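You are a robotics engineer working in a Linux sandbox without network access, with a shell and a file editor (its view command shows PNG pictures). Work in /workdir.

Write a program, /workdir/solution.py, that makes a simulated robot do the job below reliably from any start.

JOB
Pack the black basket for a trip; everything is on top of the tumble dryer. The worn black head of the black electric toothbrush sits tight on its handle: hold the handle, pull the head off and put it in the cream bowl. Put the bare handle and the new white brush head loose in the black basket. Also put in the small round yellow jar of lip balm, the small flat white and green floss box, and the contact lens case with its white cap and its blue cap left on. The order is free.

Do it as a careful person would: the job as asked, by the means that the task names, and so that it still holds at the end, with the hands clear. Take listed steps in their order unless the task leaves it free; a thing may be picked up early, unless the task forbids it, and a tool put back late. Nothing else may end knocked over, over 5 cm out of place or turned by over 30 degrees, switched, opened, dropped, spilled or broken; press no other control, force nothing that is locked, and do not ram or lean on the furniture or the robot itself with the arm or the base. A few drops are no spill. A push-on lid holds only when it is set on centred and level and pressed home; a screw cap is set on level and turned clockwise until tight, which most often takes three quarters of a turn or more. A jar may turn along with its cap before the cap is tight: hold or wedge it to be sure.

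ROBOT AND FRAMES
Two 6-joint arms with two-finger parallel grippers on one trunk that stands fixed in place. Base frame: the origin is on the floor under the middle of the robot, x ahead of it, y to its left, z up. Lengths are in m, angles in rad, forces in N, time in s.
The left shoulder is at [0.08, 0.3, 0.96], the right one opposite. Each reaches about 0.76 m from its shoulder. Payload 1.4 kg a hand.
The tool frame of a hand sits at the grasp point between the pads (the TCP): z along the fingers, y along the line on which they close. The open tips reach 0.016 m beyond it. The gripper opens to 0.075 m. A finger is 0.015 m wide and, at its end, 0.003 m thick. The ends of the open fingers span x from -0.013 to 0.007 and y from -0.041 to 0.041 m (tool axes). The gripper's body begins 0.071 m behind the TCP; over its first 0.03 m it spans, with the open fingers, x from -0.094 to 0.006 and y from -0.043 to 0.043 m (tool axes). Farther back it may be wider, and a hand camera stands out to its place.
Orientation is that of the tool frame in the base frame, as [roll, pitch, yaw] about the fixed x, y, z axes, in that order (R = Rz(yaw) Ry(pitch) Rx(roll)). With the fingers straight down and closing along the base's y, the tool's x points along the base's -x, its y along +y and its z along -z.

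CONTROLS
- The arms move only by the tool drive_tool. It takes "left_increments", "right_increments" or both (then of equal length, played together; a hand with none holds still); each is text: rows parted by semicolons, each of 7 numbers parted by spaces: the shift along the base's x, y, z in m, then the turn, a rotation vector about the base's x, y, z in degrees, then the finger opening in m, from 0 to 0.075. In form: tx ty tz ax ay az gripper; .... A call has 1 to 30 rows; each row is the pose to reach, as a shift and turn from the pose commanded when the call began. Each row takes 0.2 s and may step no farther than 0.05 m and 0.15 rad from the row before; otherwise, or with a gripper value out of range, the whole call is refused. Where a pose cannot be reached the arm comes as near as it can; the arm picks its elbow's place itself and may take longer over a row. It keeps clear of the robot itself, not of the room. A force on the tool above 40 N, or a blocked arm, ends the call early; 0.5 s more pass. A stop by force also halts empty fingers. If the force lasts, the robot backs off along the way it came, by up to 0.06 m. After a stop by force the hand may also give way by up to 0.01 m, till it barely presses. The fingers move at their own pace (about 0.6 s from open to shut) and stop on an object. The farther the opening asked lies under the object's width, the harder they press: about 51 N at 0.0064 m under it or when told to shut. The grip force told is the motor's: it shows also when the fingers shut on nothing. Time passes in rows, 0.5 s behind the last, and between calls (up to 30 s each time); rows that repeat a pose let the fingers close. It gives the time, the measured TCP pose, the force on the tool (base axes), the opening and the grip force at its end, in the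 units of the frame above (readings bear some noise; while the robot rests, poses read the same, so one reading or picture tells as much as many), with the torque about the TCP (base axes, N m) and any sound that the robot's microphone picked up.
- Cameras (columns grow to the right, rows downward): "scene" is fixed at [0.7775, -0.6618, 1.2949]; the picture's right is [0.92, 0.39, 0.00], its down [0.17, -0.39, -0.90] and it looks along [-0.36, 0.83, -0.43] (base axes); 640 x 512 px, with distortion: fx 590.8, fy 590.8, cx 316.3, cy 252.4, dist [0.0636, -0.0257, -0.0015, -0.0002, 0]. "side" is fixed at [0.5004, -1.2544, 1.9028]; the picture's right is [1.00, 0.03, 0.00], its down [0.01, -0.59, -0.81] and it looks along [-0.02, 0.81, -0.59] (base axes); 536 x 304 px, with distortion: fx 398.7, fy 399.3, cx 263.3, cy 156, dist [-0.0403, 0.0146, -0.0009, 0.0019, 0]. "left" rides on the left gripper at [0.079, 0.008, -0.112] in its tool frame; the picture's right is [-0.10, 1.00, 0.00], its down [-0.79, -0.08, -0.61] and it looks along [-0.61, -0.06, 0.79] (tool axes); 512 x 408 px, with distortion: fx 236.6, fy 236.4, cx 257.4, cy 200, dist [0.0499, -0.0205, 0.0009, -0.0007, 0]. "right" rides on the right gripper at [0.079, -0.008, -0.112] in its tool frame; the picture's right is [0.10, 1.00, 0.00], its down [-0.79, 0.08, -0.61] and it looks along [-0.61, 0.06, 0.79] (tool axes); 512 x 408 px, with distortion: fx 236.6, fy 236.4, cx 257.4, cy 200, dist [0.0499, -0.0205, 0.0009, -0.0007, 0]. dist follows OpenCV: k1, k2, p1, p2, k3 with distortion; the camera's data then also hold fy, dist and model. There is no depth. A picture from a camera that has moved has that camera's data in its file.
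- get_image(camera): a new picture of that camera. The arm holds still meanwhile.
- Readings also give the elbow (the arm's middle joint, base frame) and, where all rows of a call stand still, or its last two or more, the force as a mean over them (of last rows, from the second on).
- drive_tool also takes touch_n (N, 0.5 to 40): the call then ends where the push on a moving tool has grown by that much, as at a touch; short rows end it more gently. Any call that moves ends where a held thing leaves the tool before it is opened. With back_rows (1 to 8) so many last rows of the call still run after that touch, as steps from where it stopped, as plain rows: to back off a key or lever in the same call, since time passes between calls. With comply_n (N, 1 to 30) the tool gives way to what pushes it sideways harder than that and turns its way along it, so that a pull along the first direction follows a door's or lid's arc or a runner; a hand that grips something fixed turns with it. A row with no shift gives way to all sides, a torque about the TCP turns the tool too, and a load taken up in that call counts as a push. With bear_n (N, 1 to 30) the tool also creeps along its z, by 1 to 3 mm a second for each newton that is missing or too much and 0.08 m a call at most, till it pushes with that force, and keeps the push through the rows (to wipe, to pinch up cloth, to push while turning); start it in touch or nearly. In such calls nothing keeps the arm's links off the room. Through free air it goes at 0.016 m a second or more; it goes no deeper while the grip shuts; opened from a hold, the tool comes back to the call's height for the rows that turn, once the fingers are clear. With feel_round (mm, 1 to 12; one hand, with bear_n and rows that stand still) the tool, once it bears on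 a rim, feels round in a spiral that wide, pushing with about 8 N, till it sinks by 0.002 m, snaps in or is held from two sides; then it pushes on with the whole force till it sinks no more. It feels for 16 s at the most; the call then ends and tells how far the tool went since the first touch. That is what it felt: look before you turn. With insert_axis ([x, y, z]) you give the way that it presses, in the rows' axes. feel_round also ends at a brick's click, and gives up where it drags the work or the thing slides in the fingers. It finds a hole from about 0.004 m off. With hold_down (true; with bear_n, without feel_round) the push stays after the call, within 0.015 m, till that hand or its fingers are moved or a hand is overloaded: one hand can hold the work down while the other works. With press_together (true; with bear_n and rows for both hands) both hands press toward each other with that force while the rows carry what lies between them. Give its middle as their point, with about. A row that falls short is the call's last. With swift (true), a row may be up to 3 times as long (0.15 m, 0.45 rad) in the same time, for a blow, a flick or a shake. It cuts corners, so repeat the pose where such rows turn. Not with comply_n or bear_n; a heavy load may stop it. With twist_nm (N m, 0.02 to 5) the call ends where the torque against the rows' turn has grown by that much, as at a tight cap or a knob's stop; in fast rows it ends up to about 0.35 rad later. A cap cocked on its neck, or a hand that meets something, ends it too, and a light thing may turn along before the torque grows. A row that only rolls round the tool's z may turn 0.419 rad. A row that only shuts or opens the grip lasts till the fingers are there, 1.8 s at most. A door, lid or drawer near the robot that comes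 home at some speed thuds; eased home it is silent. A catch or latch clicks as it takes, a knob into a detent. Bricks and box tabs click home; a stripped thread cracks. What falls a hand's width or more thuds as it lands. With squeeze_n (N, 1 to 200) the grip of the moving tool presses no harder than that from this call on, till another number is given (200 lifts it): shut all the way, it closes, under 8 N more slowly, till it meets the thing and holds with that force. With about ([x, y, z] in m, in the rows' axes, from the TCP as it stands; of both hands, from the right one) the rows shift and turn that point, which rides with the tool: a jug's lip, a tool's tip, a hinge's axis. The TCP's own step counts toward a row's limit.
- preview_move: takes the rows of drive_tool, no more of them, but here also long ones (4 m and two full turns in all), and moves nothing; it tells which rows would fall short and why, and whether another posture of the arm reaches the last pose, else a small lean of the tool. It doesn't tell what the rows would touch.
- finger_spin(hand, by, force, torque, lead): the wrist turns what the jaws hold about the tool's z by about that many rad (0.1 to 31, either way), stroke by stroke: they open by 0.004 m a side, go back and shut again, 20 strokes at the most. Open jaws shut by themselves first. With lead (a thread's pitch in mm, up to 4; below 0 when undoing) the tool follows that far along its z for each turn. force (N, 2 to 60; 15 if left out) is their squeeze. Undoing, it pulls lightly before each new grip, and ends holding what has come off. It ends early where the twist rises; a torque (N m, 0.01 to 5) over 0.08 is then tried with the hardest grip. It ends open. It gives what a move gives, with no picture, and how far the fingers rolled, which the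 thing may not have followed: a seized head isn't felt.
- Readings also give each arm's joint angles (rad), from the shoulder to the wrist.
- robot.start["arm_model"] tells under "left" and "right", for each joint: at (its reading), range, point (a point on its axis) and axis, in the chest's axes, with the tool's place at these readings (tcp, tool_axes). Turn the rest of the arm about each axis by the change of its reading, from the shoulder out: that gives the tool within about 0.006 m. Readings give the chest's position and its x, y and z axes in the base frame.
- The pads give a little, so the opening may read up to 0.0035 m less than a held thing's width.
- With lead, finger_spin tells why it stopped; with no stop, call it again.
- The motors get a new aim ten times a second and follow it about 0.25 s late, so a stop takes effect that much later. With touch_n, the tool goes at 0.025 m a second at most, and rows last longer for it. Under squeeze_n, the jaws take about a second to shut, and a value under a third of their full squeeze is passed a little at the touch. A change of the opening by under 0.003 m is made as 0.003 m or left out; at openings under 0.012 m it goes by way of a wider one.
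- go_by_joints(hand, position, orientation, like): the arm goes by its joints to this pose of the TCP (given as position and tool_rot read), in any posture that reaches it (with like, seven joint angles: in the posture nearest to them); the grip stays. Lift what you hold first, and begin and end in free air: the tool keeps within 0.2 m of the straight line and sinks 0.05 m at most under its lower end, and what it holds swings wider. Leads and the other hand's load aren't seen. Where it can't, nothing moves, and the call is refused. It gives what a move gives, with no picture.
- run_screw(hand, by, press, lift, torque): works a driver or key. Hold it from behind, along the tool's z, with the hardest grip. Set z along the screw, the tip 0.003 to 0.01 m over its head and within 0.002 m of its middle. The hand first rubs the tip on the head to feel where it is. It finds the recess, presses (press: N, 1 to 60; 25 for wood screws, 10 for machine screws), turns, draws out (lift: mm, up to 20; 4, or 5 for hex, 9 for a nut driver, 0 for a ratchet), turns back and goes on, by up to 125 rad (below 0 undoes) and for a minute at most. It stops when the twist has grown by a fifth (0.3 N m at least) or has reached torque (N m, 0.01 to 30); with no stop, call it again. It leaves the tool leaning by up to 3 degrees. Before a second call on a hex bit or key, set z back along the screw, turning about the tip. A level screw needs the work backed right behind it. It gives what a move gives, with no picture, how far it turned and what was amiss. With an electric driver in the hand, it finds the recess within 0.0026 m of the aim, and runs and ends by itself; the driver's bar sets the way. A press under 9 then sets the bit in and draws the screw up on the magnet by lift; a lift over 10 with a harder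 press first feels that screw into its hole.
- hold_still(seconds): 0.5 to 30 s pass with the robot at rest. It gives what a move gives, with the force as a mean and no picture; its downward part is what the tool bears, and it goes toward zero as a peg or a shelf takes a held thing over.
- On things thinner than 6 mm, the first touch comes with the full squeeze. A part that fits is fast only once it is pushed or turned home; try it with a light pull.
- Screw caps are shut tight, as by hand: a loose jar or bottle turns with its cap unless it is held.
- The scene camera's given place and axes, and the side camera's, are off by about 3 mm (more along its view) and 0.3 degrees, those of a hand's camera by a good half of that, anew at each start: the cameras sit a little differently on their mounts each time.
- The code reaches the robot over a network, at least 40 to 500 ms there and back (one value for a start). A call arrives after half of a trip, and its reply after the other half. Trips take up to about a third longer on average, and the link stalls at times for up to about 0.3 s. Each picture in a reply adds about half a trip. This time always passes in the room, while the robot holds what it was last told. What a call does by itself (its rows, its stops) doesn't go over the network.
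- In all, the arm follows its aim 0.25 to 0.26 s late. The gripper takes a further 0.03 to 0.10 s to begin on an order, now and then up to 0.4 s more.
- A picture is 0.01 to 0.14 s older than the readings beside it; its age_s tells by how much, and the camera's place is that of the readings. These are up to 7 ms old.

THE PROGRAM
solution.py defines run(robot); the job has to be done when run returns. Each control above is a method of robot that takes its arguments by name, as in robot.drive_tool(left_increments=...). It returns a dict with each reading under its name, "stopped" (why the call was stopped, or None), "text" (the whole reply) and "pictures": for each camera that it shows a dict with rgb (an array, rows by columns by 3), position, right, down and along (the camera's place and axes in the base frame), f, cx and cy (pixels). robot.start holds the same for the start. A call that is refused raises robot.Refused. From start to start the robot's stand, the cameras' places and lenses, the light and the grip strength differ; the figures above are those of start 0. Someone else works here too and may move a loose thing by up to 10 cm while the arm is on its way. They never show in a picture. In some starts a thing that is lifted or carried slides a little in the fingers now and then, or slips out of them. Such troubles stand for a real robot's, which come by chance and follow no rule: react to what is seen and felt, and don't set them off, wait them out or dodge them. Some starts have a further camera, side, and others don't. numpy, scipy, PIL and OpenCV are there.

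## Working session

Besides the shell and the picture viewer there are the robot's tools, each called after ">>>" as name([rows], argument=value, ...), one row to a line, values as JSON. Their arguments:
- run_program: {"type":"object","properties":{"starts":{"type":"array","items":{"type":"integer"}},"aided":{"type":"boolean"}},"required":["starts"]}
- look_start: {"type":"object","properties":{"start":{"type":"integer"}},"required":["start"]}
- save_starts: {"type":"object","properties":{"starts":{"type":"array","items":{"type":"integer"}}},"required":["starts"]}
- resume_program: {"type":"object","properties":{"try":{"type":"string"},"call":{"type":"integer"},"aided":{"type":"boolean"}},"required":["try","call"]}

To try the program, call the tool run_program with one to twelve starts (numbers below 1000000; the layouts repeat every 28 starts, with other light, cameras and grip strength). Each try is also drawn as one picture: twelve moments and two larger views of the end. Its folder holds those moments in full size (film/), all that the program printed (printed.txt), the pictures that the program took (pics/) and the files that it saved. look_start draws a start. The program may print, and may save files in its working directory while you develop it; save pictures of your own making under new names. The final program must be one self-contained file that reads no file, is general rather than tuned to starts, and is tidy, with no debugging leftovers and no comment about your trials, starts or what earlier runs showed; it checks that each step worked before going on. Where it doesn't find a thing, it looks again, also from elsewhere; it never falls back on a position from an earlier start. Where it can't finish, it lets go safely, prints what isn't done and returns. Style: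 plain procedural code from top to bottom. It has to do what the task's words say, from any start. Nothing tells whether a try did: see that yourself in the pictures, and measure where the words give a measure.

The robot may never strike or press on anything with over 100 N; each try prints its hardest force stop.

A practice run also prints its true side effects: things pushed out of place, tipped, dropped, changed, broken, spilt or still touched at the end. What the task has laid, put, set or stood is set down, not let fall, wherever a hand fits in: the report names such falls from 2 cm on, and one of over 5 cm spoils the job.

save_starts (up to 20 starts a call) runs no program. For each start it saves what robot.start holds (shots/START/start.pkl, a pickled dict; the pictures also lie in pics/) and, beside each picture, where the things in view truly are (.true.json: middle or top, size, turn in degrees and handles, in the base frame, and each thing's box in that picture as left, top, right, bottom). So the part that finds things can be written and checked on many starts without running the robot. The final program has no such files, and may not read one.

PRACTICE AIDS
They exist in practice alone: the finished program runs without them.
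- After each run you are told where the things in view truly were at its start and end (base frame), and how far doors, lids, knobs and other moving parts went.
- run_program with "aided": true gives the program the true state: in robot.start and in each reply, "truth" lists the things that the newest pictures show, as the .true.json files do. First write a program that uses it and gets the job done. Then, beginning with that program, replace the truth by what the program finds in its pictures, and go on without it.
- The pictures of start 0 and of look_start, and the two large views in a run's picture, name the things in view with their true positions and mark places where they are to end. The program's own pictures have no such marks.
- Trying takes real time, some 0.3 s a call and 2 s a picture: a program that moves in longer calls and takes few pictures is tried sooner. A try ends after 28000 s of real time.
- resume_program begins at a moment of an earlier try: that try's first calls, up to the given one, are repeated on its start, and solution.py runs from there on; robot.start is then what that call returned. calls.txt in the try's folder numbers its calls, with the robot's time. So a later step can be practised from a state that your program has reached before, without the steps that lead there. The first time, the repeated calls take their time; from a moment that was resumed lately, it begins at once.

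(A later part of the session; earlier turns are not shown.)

```bash
cd /workdir && cat src/3_motion.py src/4_plans.py
```

```text
# ---------------------------------------------------------------- keeping clear

def shell(layers, spacing):
    """Points on a body whose layers are given as z, lowest x, highest x, lowest y and highest y."""
    points = []
    for lower, upper in zip(layers, layers[1:]):
        for z, x0, x1, y0, y1 in np.linspace(lower, upper, int((lower[0] - upper[0]) / spacing) + 2):
            corners = np.array([(x0, y0, z), (x1, y0, z), (x1, y1, z), (x0, y1, z), (x0, y0, z)])
            for start, end in zip(corners, corners[1:]):
                points.append(np.linspace(start, end, int(np.linalg.norm(end - start) / spacing) + 1, endpoint=False))
    return np.unique(np.concatenate(points).round(5), axis=0)


FINGER = shell([(0.016, -0.008, 0.007, 0, 0.003), (-0.05, -0.07, 0.008, 0, 0.025),
                (-0.071, -0.08, 0.008, 0, 0.025)], 0.011)
HOUSING = np.concatenate([
    shell([(-0.071, -0.094, 0.006, -0.043, 0.043), (-0.1, -0.094, 0.006, -0.043, 0.043)], 0.016),
    shell([(-0.13, -0.11, 0.0, -0.05, 0.05), (-0.23, -0.11, 0.0, -0.05, 0.05)], 0.04),
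    shell([(-0.105, 0.0, 0.06, -0.008, 0.008), (-0.12, 0.0, 0.06, -0.008, 0.008)], 0.017),
    shell([(-0.098, 0.06, 0.1, -0.022, 0.022), (-0.135, 0.06, 0.1, -0.022, 0.022)], 0.015)])


def hand_points(gap):
    finger = FINGER + [0, gap / 2, 0]
    return np.concatenate([finger, finger * [1, -1, 1], HOUSING])


def thing_points(name):
    """Points on the box round a thing, with its rounded corners."""
    length, width, corner, height, _ = THINGS[name]["size"]
    ring = slab(length, width, corner, 0, THINGS[name].get("middle", 0))[::3]
    ring = np.concatenate([np.linspace(start, end, int(np.linalg.norm(end - start) / 0.015) + 1, endpoint=False)
                           for start, end in zip(ring, np.roll(ring, -1, 0))])
    return np.concatenate([ring, ring + [0, 0, height]])


def distance_to(name, pose, points, within=False):
    """How far points are from a thing; the basket and the bowl are hollow, and within leaves out their outside."""
    length, width, corner, height, taper = THINGS[name]["size"]
    x, y, z = np.moveaxis(moved(inv(pose).astype(np.float32), points), -1, 0)
    x, y = np.abs(x - THINGS[name].get("middle", 0)) - length + corner, np.abs(y) - width + corner
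    side = np.hypot(np.maximum(x, 0), np.maximum(y, 0)) + np.minimum(np.maximum(x, y), 0) - corner
    if taper:
        inner = -side - WALL - taper * np.clip(1 - z / height, 0, 1)
        side = inner if within else np.maximum(side - 0.004, inner)
    return np.hypot(np.maximum(side, 0), np.maximum(z - height, 0)) + np.minimum(np.maximum(side, z - height), 0)


def clearance(poses, points, things):
    """For each pose, how far the points that ride on it stay from these things (FAR at the most)."""
    cloud = moved(poses.astype(np.float32), points.astype(np.float32))
    least = np.full(cloud.shape[:-1], FAR, np.float32)
    for name, pose in things.items():
        box = moved(pose, thing_points(name))
        low, high = box.min(0) - FAR, box.max(0) + FAR
        near = cloud[..., 2] < high[2]
        for axis in (0, 1):
            near &= (cloud[..., axis] > low[axis]) & (cloud[..., axis] < high[axis])
        least[near] = np.minimum(least[near], distance_to(name, pose, cloud[near]))
    return least.min(-1)


def apart(poses, points, others):
    """For each pose, how far the points that ride on it stay from other points (2 FAR at the most)."""
    return np.minimum(cKDTree(others).query(moved(poses, points), distance_upper_bound=2 * FAR)[0].min(-1), 2 * FAR)


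def lowest(poses, points):
    """For each pose, how high the lowest of its points is over the top."""
    return (poses[..., 2, :3] @ points.T).min(-1) + poses[..., 2, 3] - top()


def over_top(points):
    """How far points lie inside the part of the top that things were seen to stand on."""
    near, far = state["known top"]
    return np.minimum(points[..., :2] - near, far - points[..., :2]).min(-1)


def drop_margin(name, points):
    """How far a carried thing at these points is from falling where it could not be fetched back."""
    inside = over_top(points) + 0.015
    if name != "worn head":
        return inside
    local = np.abs(moved(inv(state["places"]["basket"]), points))[..., :2]
    return np.minimum(inside, (local - THINGS["basket"]["size"][:2]).max(-1) - 0.01)


def obstacles(*apart_from):
    return {name: pose for name, pose in state["places"].items() if name not in apart_from}


def load_points(hand):
    """Points of what the hand holds, in the tool's frame."""
    if hand not in state["held"]:
        return np.zeros((0, 3))
    name, pose = state["held"][hand]
    return moved(pose, thing_points(name))


def other_hand(hand):
    return HANDS[hand == "left"]


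def body_of(hand):
    """Points of a hand and its load, where they are now."""
    return moved(tool_pose(hand), np.concatenate([hand_points(finger_gap(hand)), load_points(hand)]))


def best_of(merit, low, high, count=300, rounds=7):
    """The values between low and high with the highest merit, and that merit, by ever closer sampling."""
    random = np.random.default_rng(0)
    low, high = np.array(low, float), np.array(high, float)
    values = random.uniform(low, high, (6 * count, len(low)))
    merits = merit(*values.T)
    for width in 0.16 * 0.68 ** np.arange(rounds):
        kept = np.argsort(-merits)[:count // 15]
        fresh = values[random.choice(kept, count)] + width * (high - low) * random.normal(size=(count, len(low)))
        fresh = np.clip(fresh, low, high)
        values, merits = np.concatenate([values[kept], fresh]), np.r_[merits[kept], merit(*fresh.T)]
    return values[merits.argmax()], merits.max()


def shortfall(value, wanted):
    return np.maximum(wanted - value, 0)


# ---------------------------------------------------------------- moving

def bearing(hand, poses):
    """The direction from the shoulder to these poses."""
    shoulder = moved(state["chest"], np.array(state["arms"][hand]["point"][:1]))[0]
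    return np.arctan2(poses[..., 1, 3] - shoulder[1], poses[..., 0, 3] - shoulder[0])


def leaned_out(hand, poses, angles):
    """The poses with the fingers turned away from the shoulder by these angles."""
    way = bearing(hand, poses)
    zero = np.zeros(np.broadcast(way, angles).shape)
    return displaced(poses, np.stack([zero, zero, zero, angles * np.sin(way), -angles * np.cos(way), zero], -1))


def within_reach(hand, poses):
    """The poses, leaned out just as far as the arm needs it, and the room that it then has."""
    options = leaned_out(hand, poses[:, None], span(0, 50, 1.5) * DEG)
    room = inverse(hand, options)[1]
    choice = np.minimum(room, 0).argmax(1)
    return options[np.arange(len(poses)), choice], room[np.arange(len(poses)), choice]


def between(start, end, step):
    """Poses from start (left out) to end, a row apart."""
    change = difference(start, end)
    count = int(max(np.linalg.norm(change[:3]) / step, np.linalg.norm(change[3:]) / ROW_TURN)) + 1
    return list(displaced(start, np.outer(np.arange(1, count + 1) / count, change)))


def as_read(hand, pose):
    """What the arm reads when its tool truly is at this pose."""
    return inv(correction(hand, inverse(hand, pose)[0] - joint_errors(hand), joint_errors(hand))) @ pose


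def play(rows, **options):
    """Drives the hands through lists of commanded poses; tells why the robot stopped early, or None."""
    count = max(map(len, rows.values()))
    for first in range(0, count, 24):
        batch = {hand: [poses[min(row, len(poses) - 1)] for row in range(first, min(first + 24, count))]
                 for hand, poses in rows.items()}
        for hand, poses in batch.items():
            changes = [difference(state["commanded"][hand], pose) / np.repeat([1, DEG], 3) for pose in poses]
            options[hand + "_increments"] = "; ".join(
                " ".join(f"{value:.5f}" for value in (*change, state["gaps"][hand])) for change in changes)
        state["reading"] = state["robot"].drive_tool(**options)
        for hand, poses in batch.items():
            cut_short = state["reading"]["stopped"] or "out of reach" in state["reading"]["text"]
            state["commanded"][hand] = read_pose(hand) if cut_short else poses[-1]
        if state["reading"]["stopped"]:
            return state["reading"]["stopped"]
    return None


def follow(hand, path, step=ROW_STEP, **options):
    """Moves a hand through true poses."""
    rows = [state["commanded"][hand]]
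    for pose in path:
        rows += between(rows[-1], as_read(hand, pose), step)
    return play({hand: rows[1:]}, **options)


def nudge(hand, change, step=ROW_STEP, **options):
    """Shifts and turns the commanded pose of a hand."""
    start = state["commanded"][hand]
    return play({hand: between(start, displaced(start, change), step)}, **options)


def pressing(hand):
    """How far under the hand its command lies."""
    return read_pose(hand)[2, 3] - state["commanded"][hand][2, 3]


def approach(hand, path):
    """Goes from pose to pose, making up for the soft joints each time; tells whether nothing was in the way."""
    for pose in path:
        miss = difference(read_pose(hand), as_read(hand, pose))
        if np.linalg.norm(miss[:3]) > 0.0015 and (nudge(hand, miss, 0.012) or pressing(hand) > BLOCKED):
            return False
    return True


def set_gap(hand, gap, **options):
    state["gaps"][hand] = float(np.clip(gap, 0, FULL_OPEN))
    return play({hand: [state["commanded"][hand]] * 2}, **options)


def route(hand, goal):
    """The lowest and straightest way to the goal, up, across and down, that keeps clear; or else the clearest."""
    start = tool_pose(hand)
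    ends = inverse(hand, np.array([start, goal]))[0]
    count = max(len(between(start, goal, ROW_STEP)) + 1, int(np.abs(ends[1] - ends[0]).max() / ROW_TURN) + 2)
    across = forward(hand, np.linspace(*ends, count))
    across[:, :3, 3] = np.linspace(start[:3, 3], goal[:3, 3], count)
    arc = np.sin(np.linspace(0, np.pi, count))
    load, others = load_points(hand), body_of(other_hand(hand))
    points = np.concatenate([hand_points(max(finger_gap(hand), state["gaps"][hand])), load])
    bends = span(-0.09, 0.09, 0.045) if len(load) else [0]
    options = np.transpose(combinations(span(min(start[2, 3], goal[2, 3]), top() + 0.25, 0.015), bends, bends))
    best, best_margin = None, -np.inf
    for level, x, y in sorted(options, key=lambda option: option[0] + 0.6 * np.hypot(*option[1:])):
        raised = shift(x * arc, y * arc, shortfall(across[:, 2, 3], level)) @ across
        path = np.array([start] + between(start, raised[0], 0.02) + list(raised) + between(raised[-1], goal, 0.02))
        to_ends = np.linalg.norm(path[:, None, :2, 3] - [start[:2, 3], goal[:2, 3]], axis=-1)
        path, room = within_reach(hand, path)
        free = np.minimum(clearance(path, points, obstacles()), lowest(path, points) + 0.005)
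        if len(load):
            free = np.minimum(free, drop_margin(state["held"][hand][0], moved(path, load).mean(1)) + 0.02)
        free = np.minimum(free, apart(path, points[::3], others) - 0.01)
        wanted = np.minimum(0.02, (free[[0, -1]] - 0.003 + 0.4 * to_ends).min(1))
        margin = min((free - wanted).min(), room.min() / 5 + 0.01)
        if margin > best_margin:
            best, best_margin = path[1:], margin
        if margin >= 0:
            break
    return best, best_margin


def holds(hand):
    """Whether the hand has a load; one that has slipped out counts as lying somewhere on the top."""
    if hand in state["held"] and finger_gap(hand) < 0.6 * state["widths"][hand]:
        name, pose = state["held"].pop(hand)
        state["resting"].append(name)
        state["lost"][name] = tool_pose(hand) @ pose
        log("LOST", name, tool_pose(hand))  #D
    return hand in state["held"]


def travel(hand, goal):
    """Takes a hand to a pose in free air; tells whether it got there with all that it held."""
    loaded = holds(hand)
    for _ in range(3):
        path, margin = route(hand, goal)
        log("travel", hand, len(path), "margin", margin, "top", path[:, 2, 3].max())  #D
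        if margin < -0.02:
            return False
        stopped = follow(hand, path, 0.045)
        if stopped:
            set_gap(hand, state["gaps"][hand])
        if holds(hand) != loaded:
            return False
        if not stopped:
            return True
    return False


# ---------------------------------------------------------------- planning

def middle_of(name):
    return np.array([THINGS[name].get("middle", 0), 0, THINGS[name]["size"][3] / 2])


def finger_tips(gap):
    return np.array(combinations([-0.008, 0.007], [-gap / 2, gap / 2], [0.016])).T


def open_for(width):
    return min(width + 0.026, FULL_OPEN)


def release_gap(hand):
    return max(finger_gap(hand) + 0.008, 0.018)


def grasp_on(name, option, yaw, pitch, roll):
    """Tool poses, in a resting thing's frame, that have the finger tips on the top at both sides of it."""
    axes = pointing(option[1] * DEG + yaw, pitch, roll)
    height = -(axes[..., 2, :3] @ finger_tips(open_for(option[3])).T).min(-1)
    middle = middle_of(name)[2]
    return shift(option[0], 0, middle) @ axes @ shift(0, 0, (height - middle) / axes[..., 2, 2])


def hover_over(grasp):
    return grasp @ shift(0, 0, -0.055)


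def grasp_merit(hand, grasps, width, things):
    """How well grasps, and the ways to them, suit the arm and keep clear of other things."""
    poses = np.array([grasps, grasps @ shift(0, 0, -0.028), hover_over(grasps)])
    room = inverse(hand, poses[::2])[1].min(0)
    free = np.zeros(len(grasps))
    usable = room > min(-0.05, np.median(room))
    free[usable] = clearance(poses[:, usable], hand_points(open_for(width)), things).min(0)
    return -(0.1 * shortfall(room, 0.15) + shortfall(room, 0.02) + shortfall(free, 0.02) + 8 * shortfall(free, 0.004))


def plan_grasp(hand, name, option):
    """The merit and the tool's pose, in the thing's frame, of the best grasp with one of its grips."""
    _, _, leeway, width, best_pitch = option

    def merit(yaw, pitch, roll):
        grasps = state["places"][name] @ grasp_on(name, option, yaw, pitch, roll)
        return (grasp_merit(hand, grasps, width, obstacles(name)) - 0.3 * width
                - 0.05 * (pitch - best_pitch * DEG) ** 2 - 0.06 * np.abs(roll))

    values, value = best_of(merit, np.array([-leeway, -30, -15]) * DEG, np.array([leeway, 40, 15]) * DEG, 60, 5)
    return value, grasp_on(name, option, *values)


def way_into(hand, vessel, poses, lean, back):
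    """The poses from over a vessel's rim down to these; the hand leans out more, and stands back, at the top."""
    rim = top() + THINGS[vessel]["size"][3]
    points = np.concatenate([finger_tips(finger_gap(hand)), load_points(hand)])
    rise = shortfall(lowest(leaned_out(hand, poses, lean), points) + top(), rim + 0.018)
    way = bearing(hand, poses)
    return np.array([shift(-share * back * np.cos(way), -share * back * np.sin(way), share * rise)
                     @ leaned_out(hand, poses, share * lean) for share in (1, 0.7, 0.45, 0.2, 0)])


def plan_placing(hand, vessel):
    """The merit and the poses, in the vessel's frame, of the way that sets the hand's load down best in it."""
    name, pose_in_hand = state["held"][hand]
    place = state["places"][vessel]
    length, width, _, _, taper = THINGS[vessel]["size"]
    load, fingers = load_points(hand), hand_points(release_gap(hand))
    centre = moved(pose_in_hand, middle_of(name)[None])[0]
    packed = {other: place @ pose for other, pose in state["packed"].items() if GOALS[other][0] == vessel}
    aim = np.array(GOALS[name][1:])

    def ways(x, y, height, yaw, pitch, roll, lean, back):
        axes = pointing(bearing(hand, place) + yaw, pitch, roll) @ shift(*-centre)
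        poses = shift(*(place @ shift(x, y, 0))[..., :3, 3].T) @ axes
        poses = shift(0, 0, FLOOR + height - lowest(poses, load)) @ poses
        return way_into(hand, vessel, poses, lean, back)

    def merit(*values):
        poses = ways(*values)
        room = inverse(hand, poses[::2])[1].min(0)
        rest = poses[-1] @ pose_in_hand
        fall = moved(poses[-1], centre[None])[:, 0, 2] - top() - FLOOR - middle_of(name)[2]
        tilt = np.arccos(np.clip(rest[:, 2, 2], -1, 1)) if name in COLOURED else np.abs(np.arcsin(rest[:, 2, 0]))
        cost = (fall + 2 * shortfall(0.014, fall) + 0.02 * tilt + 0.3 * shortfall(0.45, tilt)
                + 0.04 * shortfall(room, 0.15) + shortfall(room, 0.03)
                + 0.4 * np.linalg.norm(np.transpose(values[:2]) - aim, axis=1) + 0.005 * values[6]
                + 8 * shortfall(distance_to(vessel, place, moved(poses[-1], load), True).min(1), 0.002)
                + 8 * shortfall(clearance(poses[-1], fingers[::6], {vessel: place}), 0.002))
        hopeful = cost < np.percentile(cost, 40)
        poses = poses[:, hopeful]
        free = np.minimum(clearance(poses, fingers, obstacles()), clearance(poses, load, obstacles()) + 0.003).min(0)
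        free = np.minimum(free, lowest(poses[-1], fingers) - FLOOR + 0.008)
        loose = clearance(poses[-2:], np.concatenate([load, fingers]), packed).min(0)
        cost[hopeful] += (3 * shortfall(free, 0.008) + 8 * shortfall(free, 0.004)
                          + shortfall(loose, 0.004) + 4 * shortfall(loose, 0))
        return np.where(hopeful, -cost, -1 - cost)

    reach = np.array([length, width]) - taper - WALL - THINGS[name]["size"][1]
    low = np.r_[-reach, 0.002, np.array([-115, -10, -35, 0]) * DEG, 0]
    high = np.r_[reach, 0.045, np.array([115, 45, 35, 25]) * DEG, 0.035]
    values, value = best_of(merit, low, high, 750, 10)
    log("plan", name, hand, "merit", value, values[:3], (values[3:7] / DEG).round(), values[7])  #D
    return value, inv(place) @ ways(*values[:, None])[:, 0]


def plan_pull(carrier):
    """Where to lay the toothbrush, each hand's grasp in its frame and each hand's signed share of the pull."""
    things = obstacles()
    near, far = state["known top"]
    bodies = {"left": moved(shift(HEAD_ON_HANDLE), thing_points("worn head")), "right": thing_points("handle")}

    def plan(x, y, yaw, share, left_pitch, right_pitch, roll):
        grasps = {"left": grasp_on("toothbrush", PULL_GRIPS["left"], 0.0, left_pitch, 0.0),
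                  "right": grasp_on("toothbrush", PULL_GRIPS["right"], 0.0, right_pitch, roll)}
        return on_top(x, y, yaw), grasps, {"left": -share, "right": 1 - share}

    def merit(*values):
        places, grasps, shares = plan(*values)
        free = clearance(places, thing_points("toothbrush"), things)
        cost = (shortfall(free, 0.025) + 8 * shortfall(free, 0.01) + 0.06 * np.abs(values[6])
                + 0.5 * shortfall(over_top(places[:, :3, 3]), 0.04))
        strokes = {hand: np.array([places @ shift(part * PULL * shares[hand], 0, 0.015) for part in (0, 0.3, 0.6, 1)])
                   for hand in HANDS}
        for hand, pitch, weight in zip(HANDS, values[4:6], (0.05, 0.3)):
            inside = over_top(moved(strokes[hand], bodies[hand]).mean(-2))
            cost += (weight * (pitch - PULL_GRIPS[hand][4] * DEG) ** 2 + 0.3 * shortfall(inside, 0.01).mean(0)
                     + 0.2 * shortfall(inverse(hand, strokes[hand] @ grasps[hand])[1].min(0), 0.15))
        hopeful = cost < np.percentile(cost, 25)
        for hand in HANDS:
            grasp, stroke, width = grasps[hand][hopeful], strokes[hand][:, hopeful], PULL_GRIPS[hand][3]
            free = np.minimum(clearance(stroke @ grasp, hand_points(width), things),
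                              clearance(stroke, bodies[hand], things)).min(0)
            cost[hopeful] += (shortfall(free, 0.025) + 8 * shortfall(free, 0.018)
                              - grasp_merit(hand, places[hopeful] @ grasp, width + 0.015, things))
        spacing = apart(inv(grasps["left"][hopeful]) @ grasps["right"][hopeful], hand_points(0.04), hand_points(0.03))
        cost[hopeful] += (shortfall(spacing, 0.03) + 8 * shortfall(spacing, 0.015)
                          - grasp_merit(carrier, places[hopeful] @ inv(state["held"][carrier][1]), 0.027, things))
        return np.where(hopeful, -cost, -1 - cost)

    values, value = best_of(merit, np.r_[near, -0.75 * np.pi, 0, np.array([15, 10, -10]) * DEG],
                            np.r_[far, 0, 1, np.array([40, 40, 10]) * DEG], 1500, 10)
    log("pull plan", value, values[:2], (values[[2, 4, 5, 6]] / DEG).round(), values[3])  #D
    return plan(*values)
```

```bash
cd /workdir && cat src/5_task.py; cat dev/build.py; ls dev
```

```text
# ---------------------------------------------------------------- looking about

# x, y, z, yaw and pitch of the left hand; the right hand takes their mirror images.
VIEWPOINTS = [(0.33, 0.27, 1.04, -15, 33), (0.42, 0.22, 1.01, -45, 28), (0.44, 0.24, 1.0, 0, 35),
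              (0.35, 0.12, 1.04, -10, 18), (0.36, 0.30, 1.0, 5, 10), (0.5, 0.16, 1.0, -20, 38),
              (0.3, 0.1, 1.02, -30, 5)]
PARKING = (0.33, 0.36, 1.02, 0, 15)


def mirrored(hand, x, y, z, yaw, pitch):
    side = 1 if hand == "left" else -1
    return shift(x, side * y, z) @ pointing(side * yaw * DEG, pitch * DEG)


def view_onto(hand, pose):
    """A pose from which the hand's camera looks steeply at this place."""
    way = bearing(hand, pose)
    return shift(*pose[:2, 3], top() + 0.145) @ turn("z", way) @ shift(-0.085) @ pointing(0.0, 12 * DEG)


def park(hand):
    """Takes an empty hand out of the other one's way."""
    goal = mirrored(hand, *PARKING)
    if not holds(hand) and np.linalg.norm(difference(tool_pose(hand), goal)[:3]) > 0.04:
        travel(hand, goal)


def look(hand, sought=()):
    """Takes a picture and brings the places of the things in it up to date."""
    view = make_view(hand, state["robot"].get_image(camera=hand)["pictures"][hand])
    if sight_basket(view):
        view["seen"].append("basket")
    for name in state["resting"]:
        known = state["places"].get(name)
        share = 0 if known is None else in_sight(view, name, known)
        pose = spot(view, name, known) if share > 0.3 else None
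        if pose is None and (known is None or name in sought or share > 0.9):
            pose = spot(view, name)
        if pose is not None:
            state["places"][name] = pose
            view["seen"].append(name)
    log("look", hand, errors(view))  #D
    return view


def search(name, hands):
    """Looks for a thing, first where it was last; tells whether it showed on the top."""
    last = state["places"].get(name, state["lost"].get(name))
    hands = sorted(hands, key=lambda hand: 0 if last is None else np.abs(bearing(hand, last)))
    tour = [(hand, mirrored(hand, *viewpoint)) for hand in hands for viewpoint in VIEWPOINTS]
    if last is not None:
        tour.insert(0, (hands[0], view_onto(hands[0], last)))
    for hand, viewpoint in tour:
        park(other_hand(hand))
        if not holds(hand):
            state["gaps"][hand] = FULL_OPEN
        travel(hand, viewpoint)
        view = look(hand, [name])
        if name in view["seen"]:
            return True
        if name in state["lost"] and shows_inside(view, name):
            state["resting"].remove(name)
            state["packed"][name] = shift(*GOALS[name][1:], FLOOR)
            return False
    return False


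def empty_hands():
    return [hand for hand in HANDS if not holds(hand)]


def find(name):
    return name in state["places"] or search(name, empty_hands())


def look_round():
    for hand in HANDS:
        for viewpoint in VIEWPOINTS[:3]:
            travel(hand, mirrored(hand, *viewpoint))
            look(hand)
        park(hand)


def survey():
    """Finds the things on the top, and with the basket the errors of both arms; tells whether the basket showed."""
    play({hand: between(state["commanded"][hand], shift(0, 0, 0.1) @ state["commanded"][hand], ROW_STEP)
          for hand in HANDS})
    look_round()
    if not find("basket"):
        return False
    for name in state["resting"]:
        if name != "mug":
            find(name)
    points = np.concatenate([moved(pose, thing_points(name))[:, :2] for name, pose in state["places"].items()])
    state["known top"] = points.min(0), points.max(0)
    return True


def has_moved(name, earlier):
    """Whether a thing's place is now clearly another one; a round thing keeps its earlier heading."""
    if not THINGS[name]["period"]:
        state["places"][name] = on_top(*state["places"][name][:2, 3], heading(earlier))
    return np.abs(difference(earlier, state["places"][name]) / np.repeat([0.013, 0.17], 3)).max() > 1


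# ---------------------------------------------------------------- taking and setting down

def grip(hand, name, path, width):
    """Brings the open fingers along a path, down to the top, and shuts them; tells whether they have the thing."""
    arrived = approach(hand, path[:-1] + [shift(0, 0, -0.004) @ path[-1]])
    height = lowest(tool_pose(hand), finger_tips(finger_gap(hand)))
    log("down", arrived, height, "miss", difference(tool_pose(hand), path[-1])[:3], state["reading"][hand + "_contact_force"], "press", pressing(hand))  #D
    nudge(hand, np.r_[0, 0, pressing(hand) + 0.002, 0, 0, 0])
    if height < 0.007:
        look(hand)  #D
        set_gap(hand, 0, squeeze_n=200 if name in ("toothbrush", "handle") else 20)
        state["widths"][hand] = finger_gap(hand)
        log("gap", finger_gap(hand), state["reading"][hand + "_finger_force"])  #D
        if abs(finger_gap(hand) - width) < 0.007:
            return True
    back_off(hand, open_for(width))
    return False


def back_off(hand, gap):
    """Opens the fingers and draws them back from what lies between them."""
    set_gap(hand, gap)
    nudge(hand, np.r_[-0.05 * tool_pose(hand)[:3, 2] + [0, 0, 0.01], 0, 0, 0], 0.012)


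def close_on(hand, name, grasp, width, pinned=False):
    """Goes over a resting thing, looks at it again and grips it; tells whether the fingers have it."""
    place = state["places"][name]
    log("grasp", name, hand, place @ grasp)  #D
    state["gaps"][hand] = open_for(width)
    if not travel(hand, hover_over(place @ grasp)):
        return False
    if name not in look(hand, [name])["seen"] and not pinned:
        state["lost"][name] = state["places"].pop(name)
        return False
    if has_moved(name, place):
        return False
    return grip(hand, name, [state["places"][name] @ grasp @ shift(0, 0, back) for back in (-0.03, -0.012, 0)], width)


def in_hand(hand, name, place):
    """The pose, in the tool's frame, of a thing that lay at this place when the fingers shut on it."""
    tool = shift(0, 0, -lowest(tool_pose(hand), finger_tips(finger_gap(hand)))) @ tool_pose(hand)
    pose = inv(tool) @ place
    along = inv(pose)[0, 3] if THINGS[name]["size"][0] > 0.03 else 0
    pose[1, 3] -= moved(pose, np.array([[along, 0, middle_of(name)[2]]]))[0, 1]
    return pose


def note_load(hand, name):
    state["resting"].remove(name)
    state["taken_at"][hand] = state["places"].pop(name)
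    state["held"][hand] = (name, in_hand(hand, name, state["taken_at"][hand]))


def grips_for(hand, name):
    """The grips that let this hand go on with the thing."""
    grips = THINGS[name]["grips"]
    if name == "toothbrush":
        return [option for option in grips if option[1] == PULL_GRIPS[hand][1]]
    vessel = state["places"][GOALS[name][0]]
    over = shift(*vessel[:2, 3], top() + 0.05) @ pointing(bearing(hand, vessel), 40 * DEG)
    return grips if inverse(hand, over)[1] > 0 else []


def pick(name):
    """Takes a thing from the top with the hand that suits it best; gives that hand, or None."""
    for _ in range(5):
        if not find(name):
            return None
        plans = [(*plan_grasp(hand, name, option), option[3], hand)
                 for hand in empty_hands() for option in grips_for(hand, name)]
        if not plans:
            return None
        merit, grasp, width, hand = max(plans, key=lambda plan: plan[0])
        log("pick", name, merit)  #D
        park(other_hand(hand))
        if close_on(hand, name, grasp, width):
            note_load(hand, name)
            return hand
    return None


def set_down(hand, place):
    """Lays the hand's load on the top at this place, still between the fingers; tells whether it got there."""
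    name, pose = state["held"][hand]
    goal = place @ inv(pose)
    if not travel(hand, shift(0, 0, 0.025) @ goal):
        return False
    approach(hand, [shift(0, 0, 0.01) @ goal, goal, shift(0, 0, -0.003) @ goal])
    log("set down", name, difference(tool_pose(hand), goal)[:3], pressing(hand))  #D
    if not holds(hand):
        return False
    nudge(hand, difference(state["commanded"][hand], read_pose(hand)))
    look(hand)  #D
    place = tool_pose(hand) @ state["held"].pop(hand)[1]
    state["places"][name] = on_top(*place[:2, 3], heading(place))
    state["resting"].append(name)
    return True


def shift_grip(hand, name, grasp, width):
    """Takes a new grip on a thing just set down; the fingers stay at its sides, so that it cannot roll away."""
    set_gap(hand, finger_gap(hand) + 0.02)
    start, goal = tool_pose(hand), state["places"][name] @ grasp
    path = [shift(0, 0, 0.005) @ displaced(start, share * difference(start, goal)) for share in (0.3, 1)]
    return grip(hand, name, path + [goal], width)


def put_away(hand):
    """Sets the hand's load down in its vessel."""
    name = state["held"][hand][0]
    vessel = GOALS[name][0]
    confirmed = False
    park(other_hand(hand))
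    for _ in range(5):
        if not holds(hand):
            return
        merit, way = plan_placing(hand, vessel)
        place = state["places"][vessel]
        if not travel(hand, place @ way[0]):
            continue
        if vessel not in look(hand, [vessel])["seen"] and not confirmed:
            log("NOVESSEL")  #D
            confirmed = search(vessel, [hand])
            continue
        if has_moved(vessel, place):
            continue
        path = state["places"][vessel] @ way
        arrived = approach(hand, list(path) + [path[-1]])
        log("placed", arrived, inv(state["places"][vessel]) @ tool_pose(hand), "miss", difference(tool_pose(hand), path[-1])[:3], state["reading"][hand + "_contact_force"], pressing(hand))  #D
        look(hand)  #D
        if holds(hand) and lowest(tool_pose(hand), load_points(hand)) < 0.04:
            nudge(hand, np.r_[0, 0, max(pressing(hand) - 0.004, 0), 0, 0, 0])
            rest = inv(state["places"][vessel]) @ tool_pose(hand) @ state["held"].pop(hand)[1]
            set_gap(hand, release_gap(hand))
            state["packed"][name] = shift(*moved(rest, middle_of(name)[None])[0, :2], FLOOR) @ turn("z", heading(rest))
        approach(hand, [pose for pose in path[::-1] if pose[2, 3] > tool_pose(hand)[2, 3] + 0.005])
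        look(hand)  #D


def let_go(hand):
    """Lays a load that cannot be put away back where it was taken, and draws the hand away."""
    if holds(hand):
        set_down(hand, state["taken_at"][hand])
        state["held"].pop(hand, None)
        back_off(hand, FULL_OPEN)


def pack(name):
    """Brings a thing into its vessel, also after it has slipped or been moved."""
    for _ in range(5):
        hand = next((hand for hand in HANDS if holds(hand) and state["held"][hand][0] == name), None) or pick(name)
        if hand is None:
            return
        put_away(hand)
        let_go(hand)
        if name in state["packed"]:
            return


# ---------------------------------------------------------------- the toothbrush

def pull(shares):
    """Draws the two hands apart along the toothbrush that both grip; tells whether its head came off."""
    place = state["places"]["toothbrush"]
    parts = {"left": ("worn head", place @ shift(HEAD_ON_HANDLE, 0, HANDLE_AXIS - HEAD_AXIS)), "right": ("handle", place)}
    poses = {hand: in_hand(hand, *parts[hand]) for hand in HANDS}
    before = dict(state["commanded"])
    play({hand: between(before[hand], shift(0, 0, 0.015) @ before[hand], 0.008) for hand in HANDS})
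    start = strained = {hand: tool_pose(hand) for hand in HANDS}
    off = False
    for _ in range(14):
        if not off:
            strained = {hand: tool_pose(hand) for hand in HANDS}
        play({hand: between(pose, shift(*0.02 * shares[hand] * place[:3, 0]) @ pose, 0.005)
              for hand, pose in state["commanded"].items()})
        left, right = (difference(start[hand], tool_pose(hand))[:3] @ place[:3, 0] for hand in HANDS)
        gripping = all(finger_gap(hand) > 0.6 * state["widths"][hand] for hand in HANDS)
        off = off or "pop" in state["reading"]["text"] or (gripping and right - left > 0.06)
        log("pull", *[(inv(place)[:3, :3] @ difference(start[hand], tool_pose(hand)).reshape(2, 3).T).T.ravel().round(3) for hand in HANDS], *[finger_gap(hand) for hand in HANDS], "pop" in state["reading"]["text"])  #D
        if not gripping or (off and right - left > 0.04):
            break
    if not off:
        play({hand: between(state["commanded"][hand], before[hand], 0.01) for hand in HANDS})
        return False
    del state["places"]["toothbrush"]
    state["resting"].remove("toothbrush")
    for hand in HANDS:
        give = difference(start[hand], strained[hand])[3:] @ start[hand][:3, 1]
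        state["held"][hand] = (parts[hand][0], turn("y", -give) @ poses[hand])
        state["taken_at"][hand] = parts[hand][1]
    return True


def take_apart():
    """Lays the toothbrush where both hands reach it, holds its handle and pulls its head off; tells if it is off."""
    for _ in range(4):
        carrier = pick("toothbrush")
        if carrier is None:
            return False
        place, grasps, shares = plan_pull(carrier)
        if not set_down(carrier, place):
            let_go(carrier)
            continue
        if not shift_grip(carrier, "toothbrush", grasps[carrier], PULL_GRIPS[carrier][3]):
            continue
        helper = other_hand(carrier)
        if any(close_on(helper, "toothbrush", grasps[helper], PULL_GRIPS[helper][3], True) for _ in range(3)):
            if pull(shares):
                return True
            back_off(helper, open_for(PULL_GRIPS[helper][3]))
        back_off(carrier, FULL_OPEN)
    return False


def level_handle():
    """The pull turns the handle between the fingers; a new grip on the top makes it level again."""
    if holds("right") and set_down("right", state["taken_at"]["right"]):
        grasp = plan_grasp("right", "handle", PULL_GRIPS["right"])[1]
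        if shift_grip("right", "handle", grasp, PULL_GRIPS["right"][3]):
            note_load("right", "handle")


# ---------------------------------------------------------------- the job

def check_packed():
    """Looks over the top again and packs what still shows there."""
    names = [name for name in GOALS if name in state["packed"] or name in state["lost"] and name in state["resting"]]
    state["resting"] += [name for name in names if name not in state["resting"]]
    look_round()
    state["resting"] = [name for name in state["resting"] if name in state["places"]]
    for name in names:
        if name in state["places"]:
            log("STILL OUT", name, state["places"][name])  #D
            state["packed"].pop(name, None)
            pack(name)


def do_job():
    if not survey():
        return
    for name in ("floss", "lip balm", "lens case", "new head"):
        pack(name)
    if take_apart():
        pack("worn head")
        park("left")
        level_handle()
        pack("handle")
    check_packed()


def run(robot):
    begin(robot)
    try:
        do_job()
    except robot.Refused as refusal:
        print("A call was refused:", refusal)
    for hand in HANDS:
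        let_go(hand)
        park(hand)
    for name, (vessel, _, _) in GOALS.items():
        if name not in state["packed"]:
            print(f"Not done: the {name} is not known to be in the {vessel}.")
    log("packed", list(state["packed"]))  #D
import glob,sys
files=sorted(glob.glob('/workdir/src/[0-9]_*.py'))
src=''.join(open(f).read() for f in files)
mode=sys.argv[1] if len(sys.argv)>1 else 'dev'
if mode=='final':
    src=''.join(l for l in src.splitlines(True) if not l.rstrip().endswith('#D')).rstrip()+'\n'
else:
    if mode!='dev': src+=open(mode).read()
    src+=open('/workdir/dev/harness.py').read()
compile(src,'solution.py','exec')
open('/workdir/solution.py','w').write(src)
print(len(src.splitlines()),'lines')
D.pkl
D2.pkl
_all.py
build.py
calls.py
data.py
expA.py
fit.py
fitall.py
geo.py
harness.py
kin.py
lib.py
m0.png
m18.png
m27.png
m9.png
mont.py
pics.py
shape.py
shape2.py
t1.py
t2.py
t3.py
t4.py
t5.py
t6.py
tab.py
tr.py
v.png
v1.png
v1.py
v2.png
v2.py
```

```bash
cd /workdir && python dev/build.py && cat dev/harness.py
```

```text
1508 lines


# ---- development harness
import pickle as _pk, time as _tm, traceback as _tb
_LOG = []
_OUT = []
def _fmt(v):
    if isinstance(v, (float, np.floating)): return f"{v:.4g}" if abs(v) > 1 else f"{v:.4f}"
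    if isinstance(v, np.ndarray):
        if v.shape == (4, 4):
            R = v[:3, :3]
            return f"<{v[0,3]:.3f},{v[1,3]:.3f},{v[2,3]:.3f}|{np.degrees(np.arctan2(-R[0,1],R[1,1])):.0f},{np.degrees(np.arctan2(-R[2,0],-R[2,2])):.0f},{np.degrees(np.arcsin(R[2,1])):.0f}>" if R[2,2] < 0.3 else f"({v[0,3]:.3f},{v[1,3]:.3f},{v[2,3]:.3f}|{np.degrees(heading(v)):.0f},t{np.degrees(np.arccos(min(R[2,2],1))):.0f})"
        return np.array2string(v.round(4), separator=',', suppress_small=True, max_line_width=300).replace(' ', '')
    return str(v)
def log(*a):
    _OUT.append(f"[{len(_LOG)} t{state['reading'].get('time',0):.0f}] " + " ".join(map(_fmt, a)))
class _Wrap:
    def __init__(s, r): s.r = r; s.start = r.start; s.Refused = r.Refused; s.truth = r.start.get('truth')
    def __getattr__(s, n):
        f = getattr(s.r, n)
        def g(**k):
            o = f(**k)
            snap = {key: _pk.loads(_pk.dumps(state[key])) for key in state if key not in ('robot', 'trace', 'views')}
            _LOG.append((n, k, o, snap))
            if o.get('stopped'): log('STOP', o['stopped'][11:75])
            if 'truth' in o: s.truth = o['truth']
            return o
        return g
def truth(name):
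    return next((t for t in state['robot'].truth or [] if t['name'] == name and 'centre' in t), None)
_run = run
def run(robot):
    t0 = _tm.process_time()
    try:
        _run(_Wrap(robot))
    except Exception:
        print(_tb.format_exc()[-900:]); _OUT.append(_tb.format_exc())
    _OUT.append(f"cpu {_tm.process_time()-t0:.0f}")
    open('log.txt', 'w').write("\n".join(_OUT) + "\n")
    _pk.dump((robot.start, _LOG), open('log.pkl', 'wb'))
_NAMES = {'basket': ('black brush basket', 0), 'bowl': ('lather bowl', 0), 'mug': ('tooth mug', 0), 'lip balm': ('lip balm jar', 0), 'floss': ('sealed floss box', 90), 'toothbrush': ('electric toothbrush', 90), 'handle': ('electric toothbrush', 90), 'new head': ('new brush head', 180), 'worn head': ('worn brush head', 90), 'lens case': ('contact lens case', 0)}
def errors(view):
    o = ''
    for n in view['seen']:
        t = truth(_NAMES[n][0]); P = state['places'][n]
        o += f" |{n[:5]}"
        if t: o += f" {(P[0,3]-t['centre'][0])*1e3:.0f},{(P[1,3]-t['centre'][1])*1e3:.0f}" + (f",{(np.degrees(heading(P))-t['yaw']-_NAMES[n][1]+180)%360-180:.0f}" if THINGS[n]['period'] else '')
    for h, (n, g) in state['held'].items():
        t = truth(_NAMES[n][0]); P = tool_pose(h) @ g @ shift(0, 0, middle_of(n)[2])
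        if t: o += f" ||held {n[:5]} {(P[0,3]-t['centre'][0])*1e3:.0f},{(P[1,3]-t['centre'][1])*1e3:.0f},{(P[2,3]-t['centre'][2])*1e3:.0f} y{(np.degrees(heading(P))-t['yaw']-_NAMES[n][1]+180)%360-180:.0f} t{np.degrees(np.arccos(min(P[2,2],1))):.0f}/{t['tilt']} foot{t['foot_top_z'][0]}"
    return o
```

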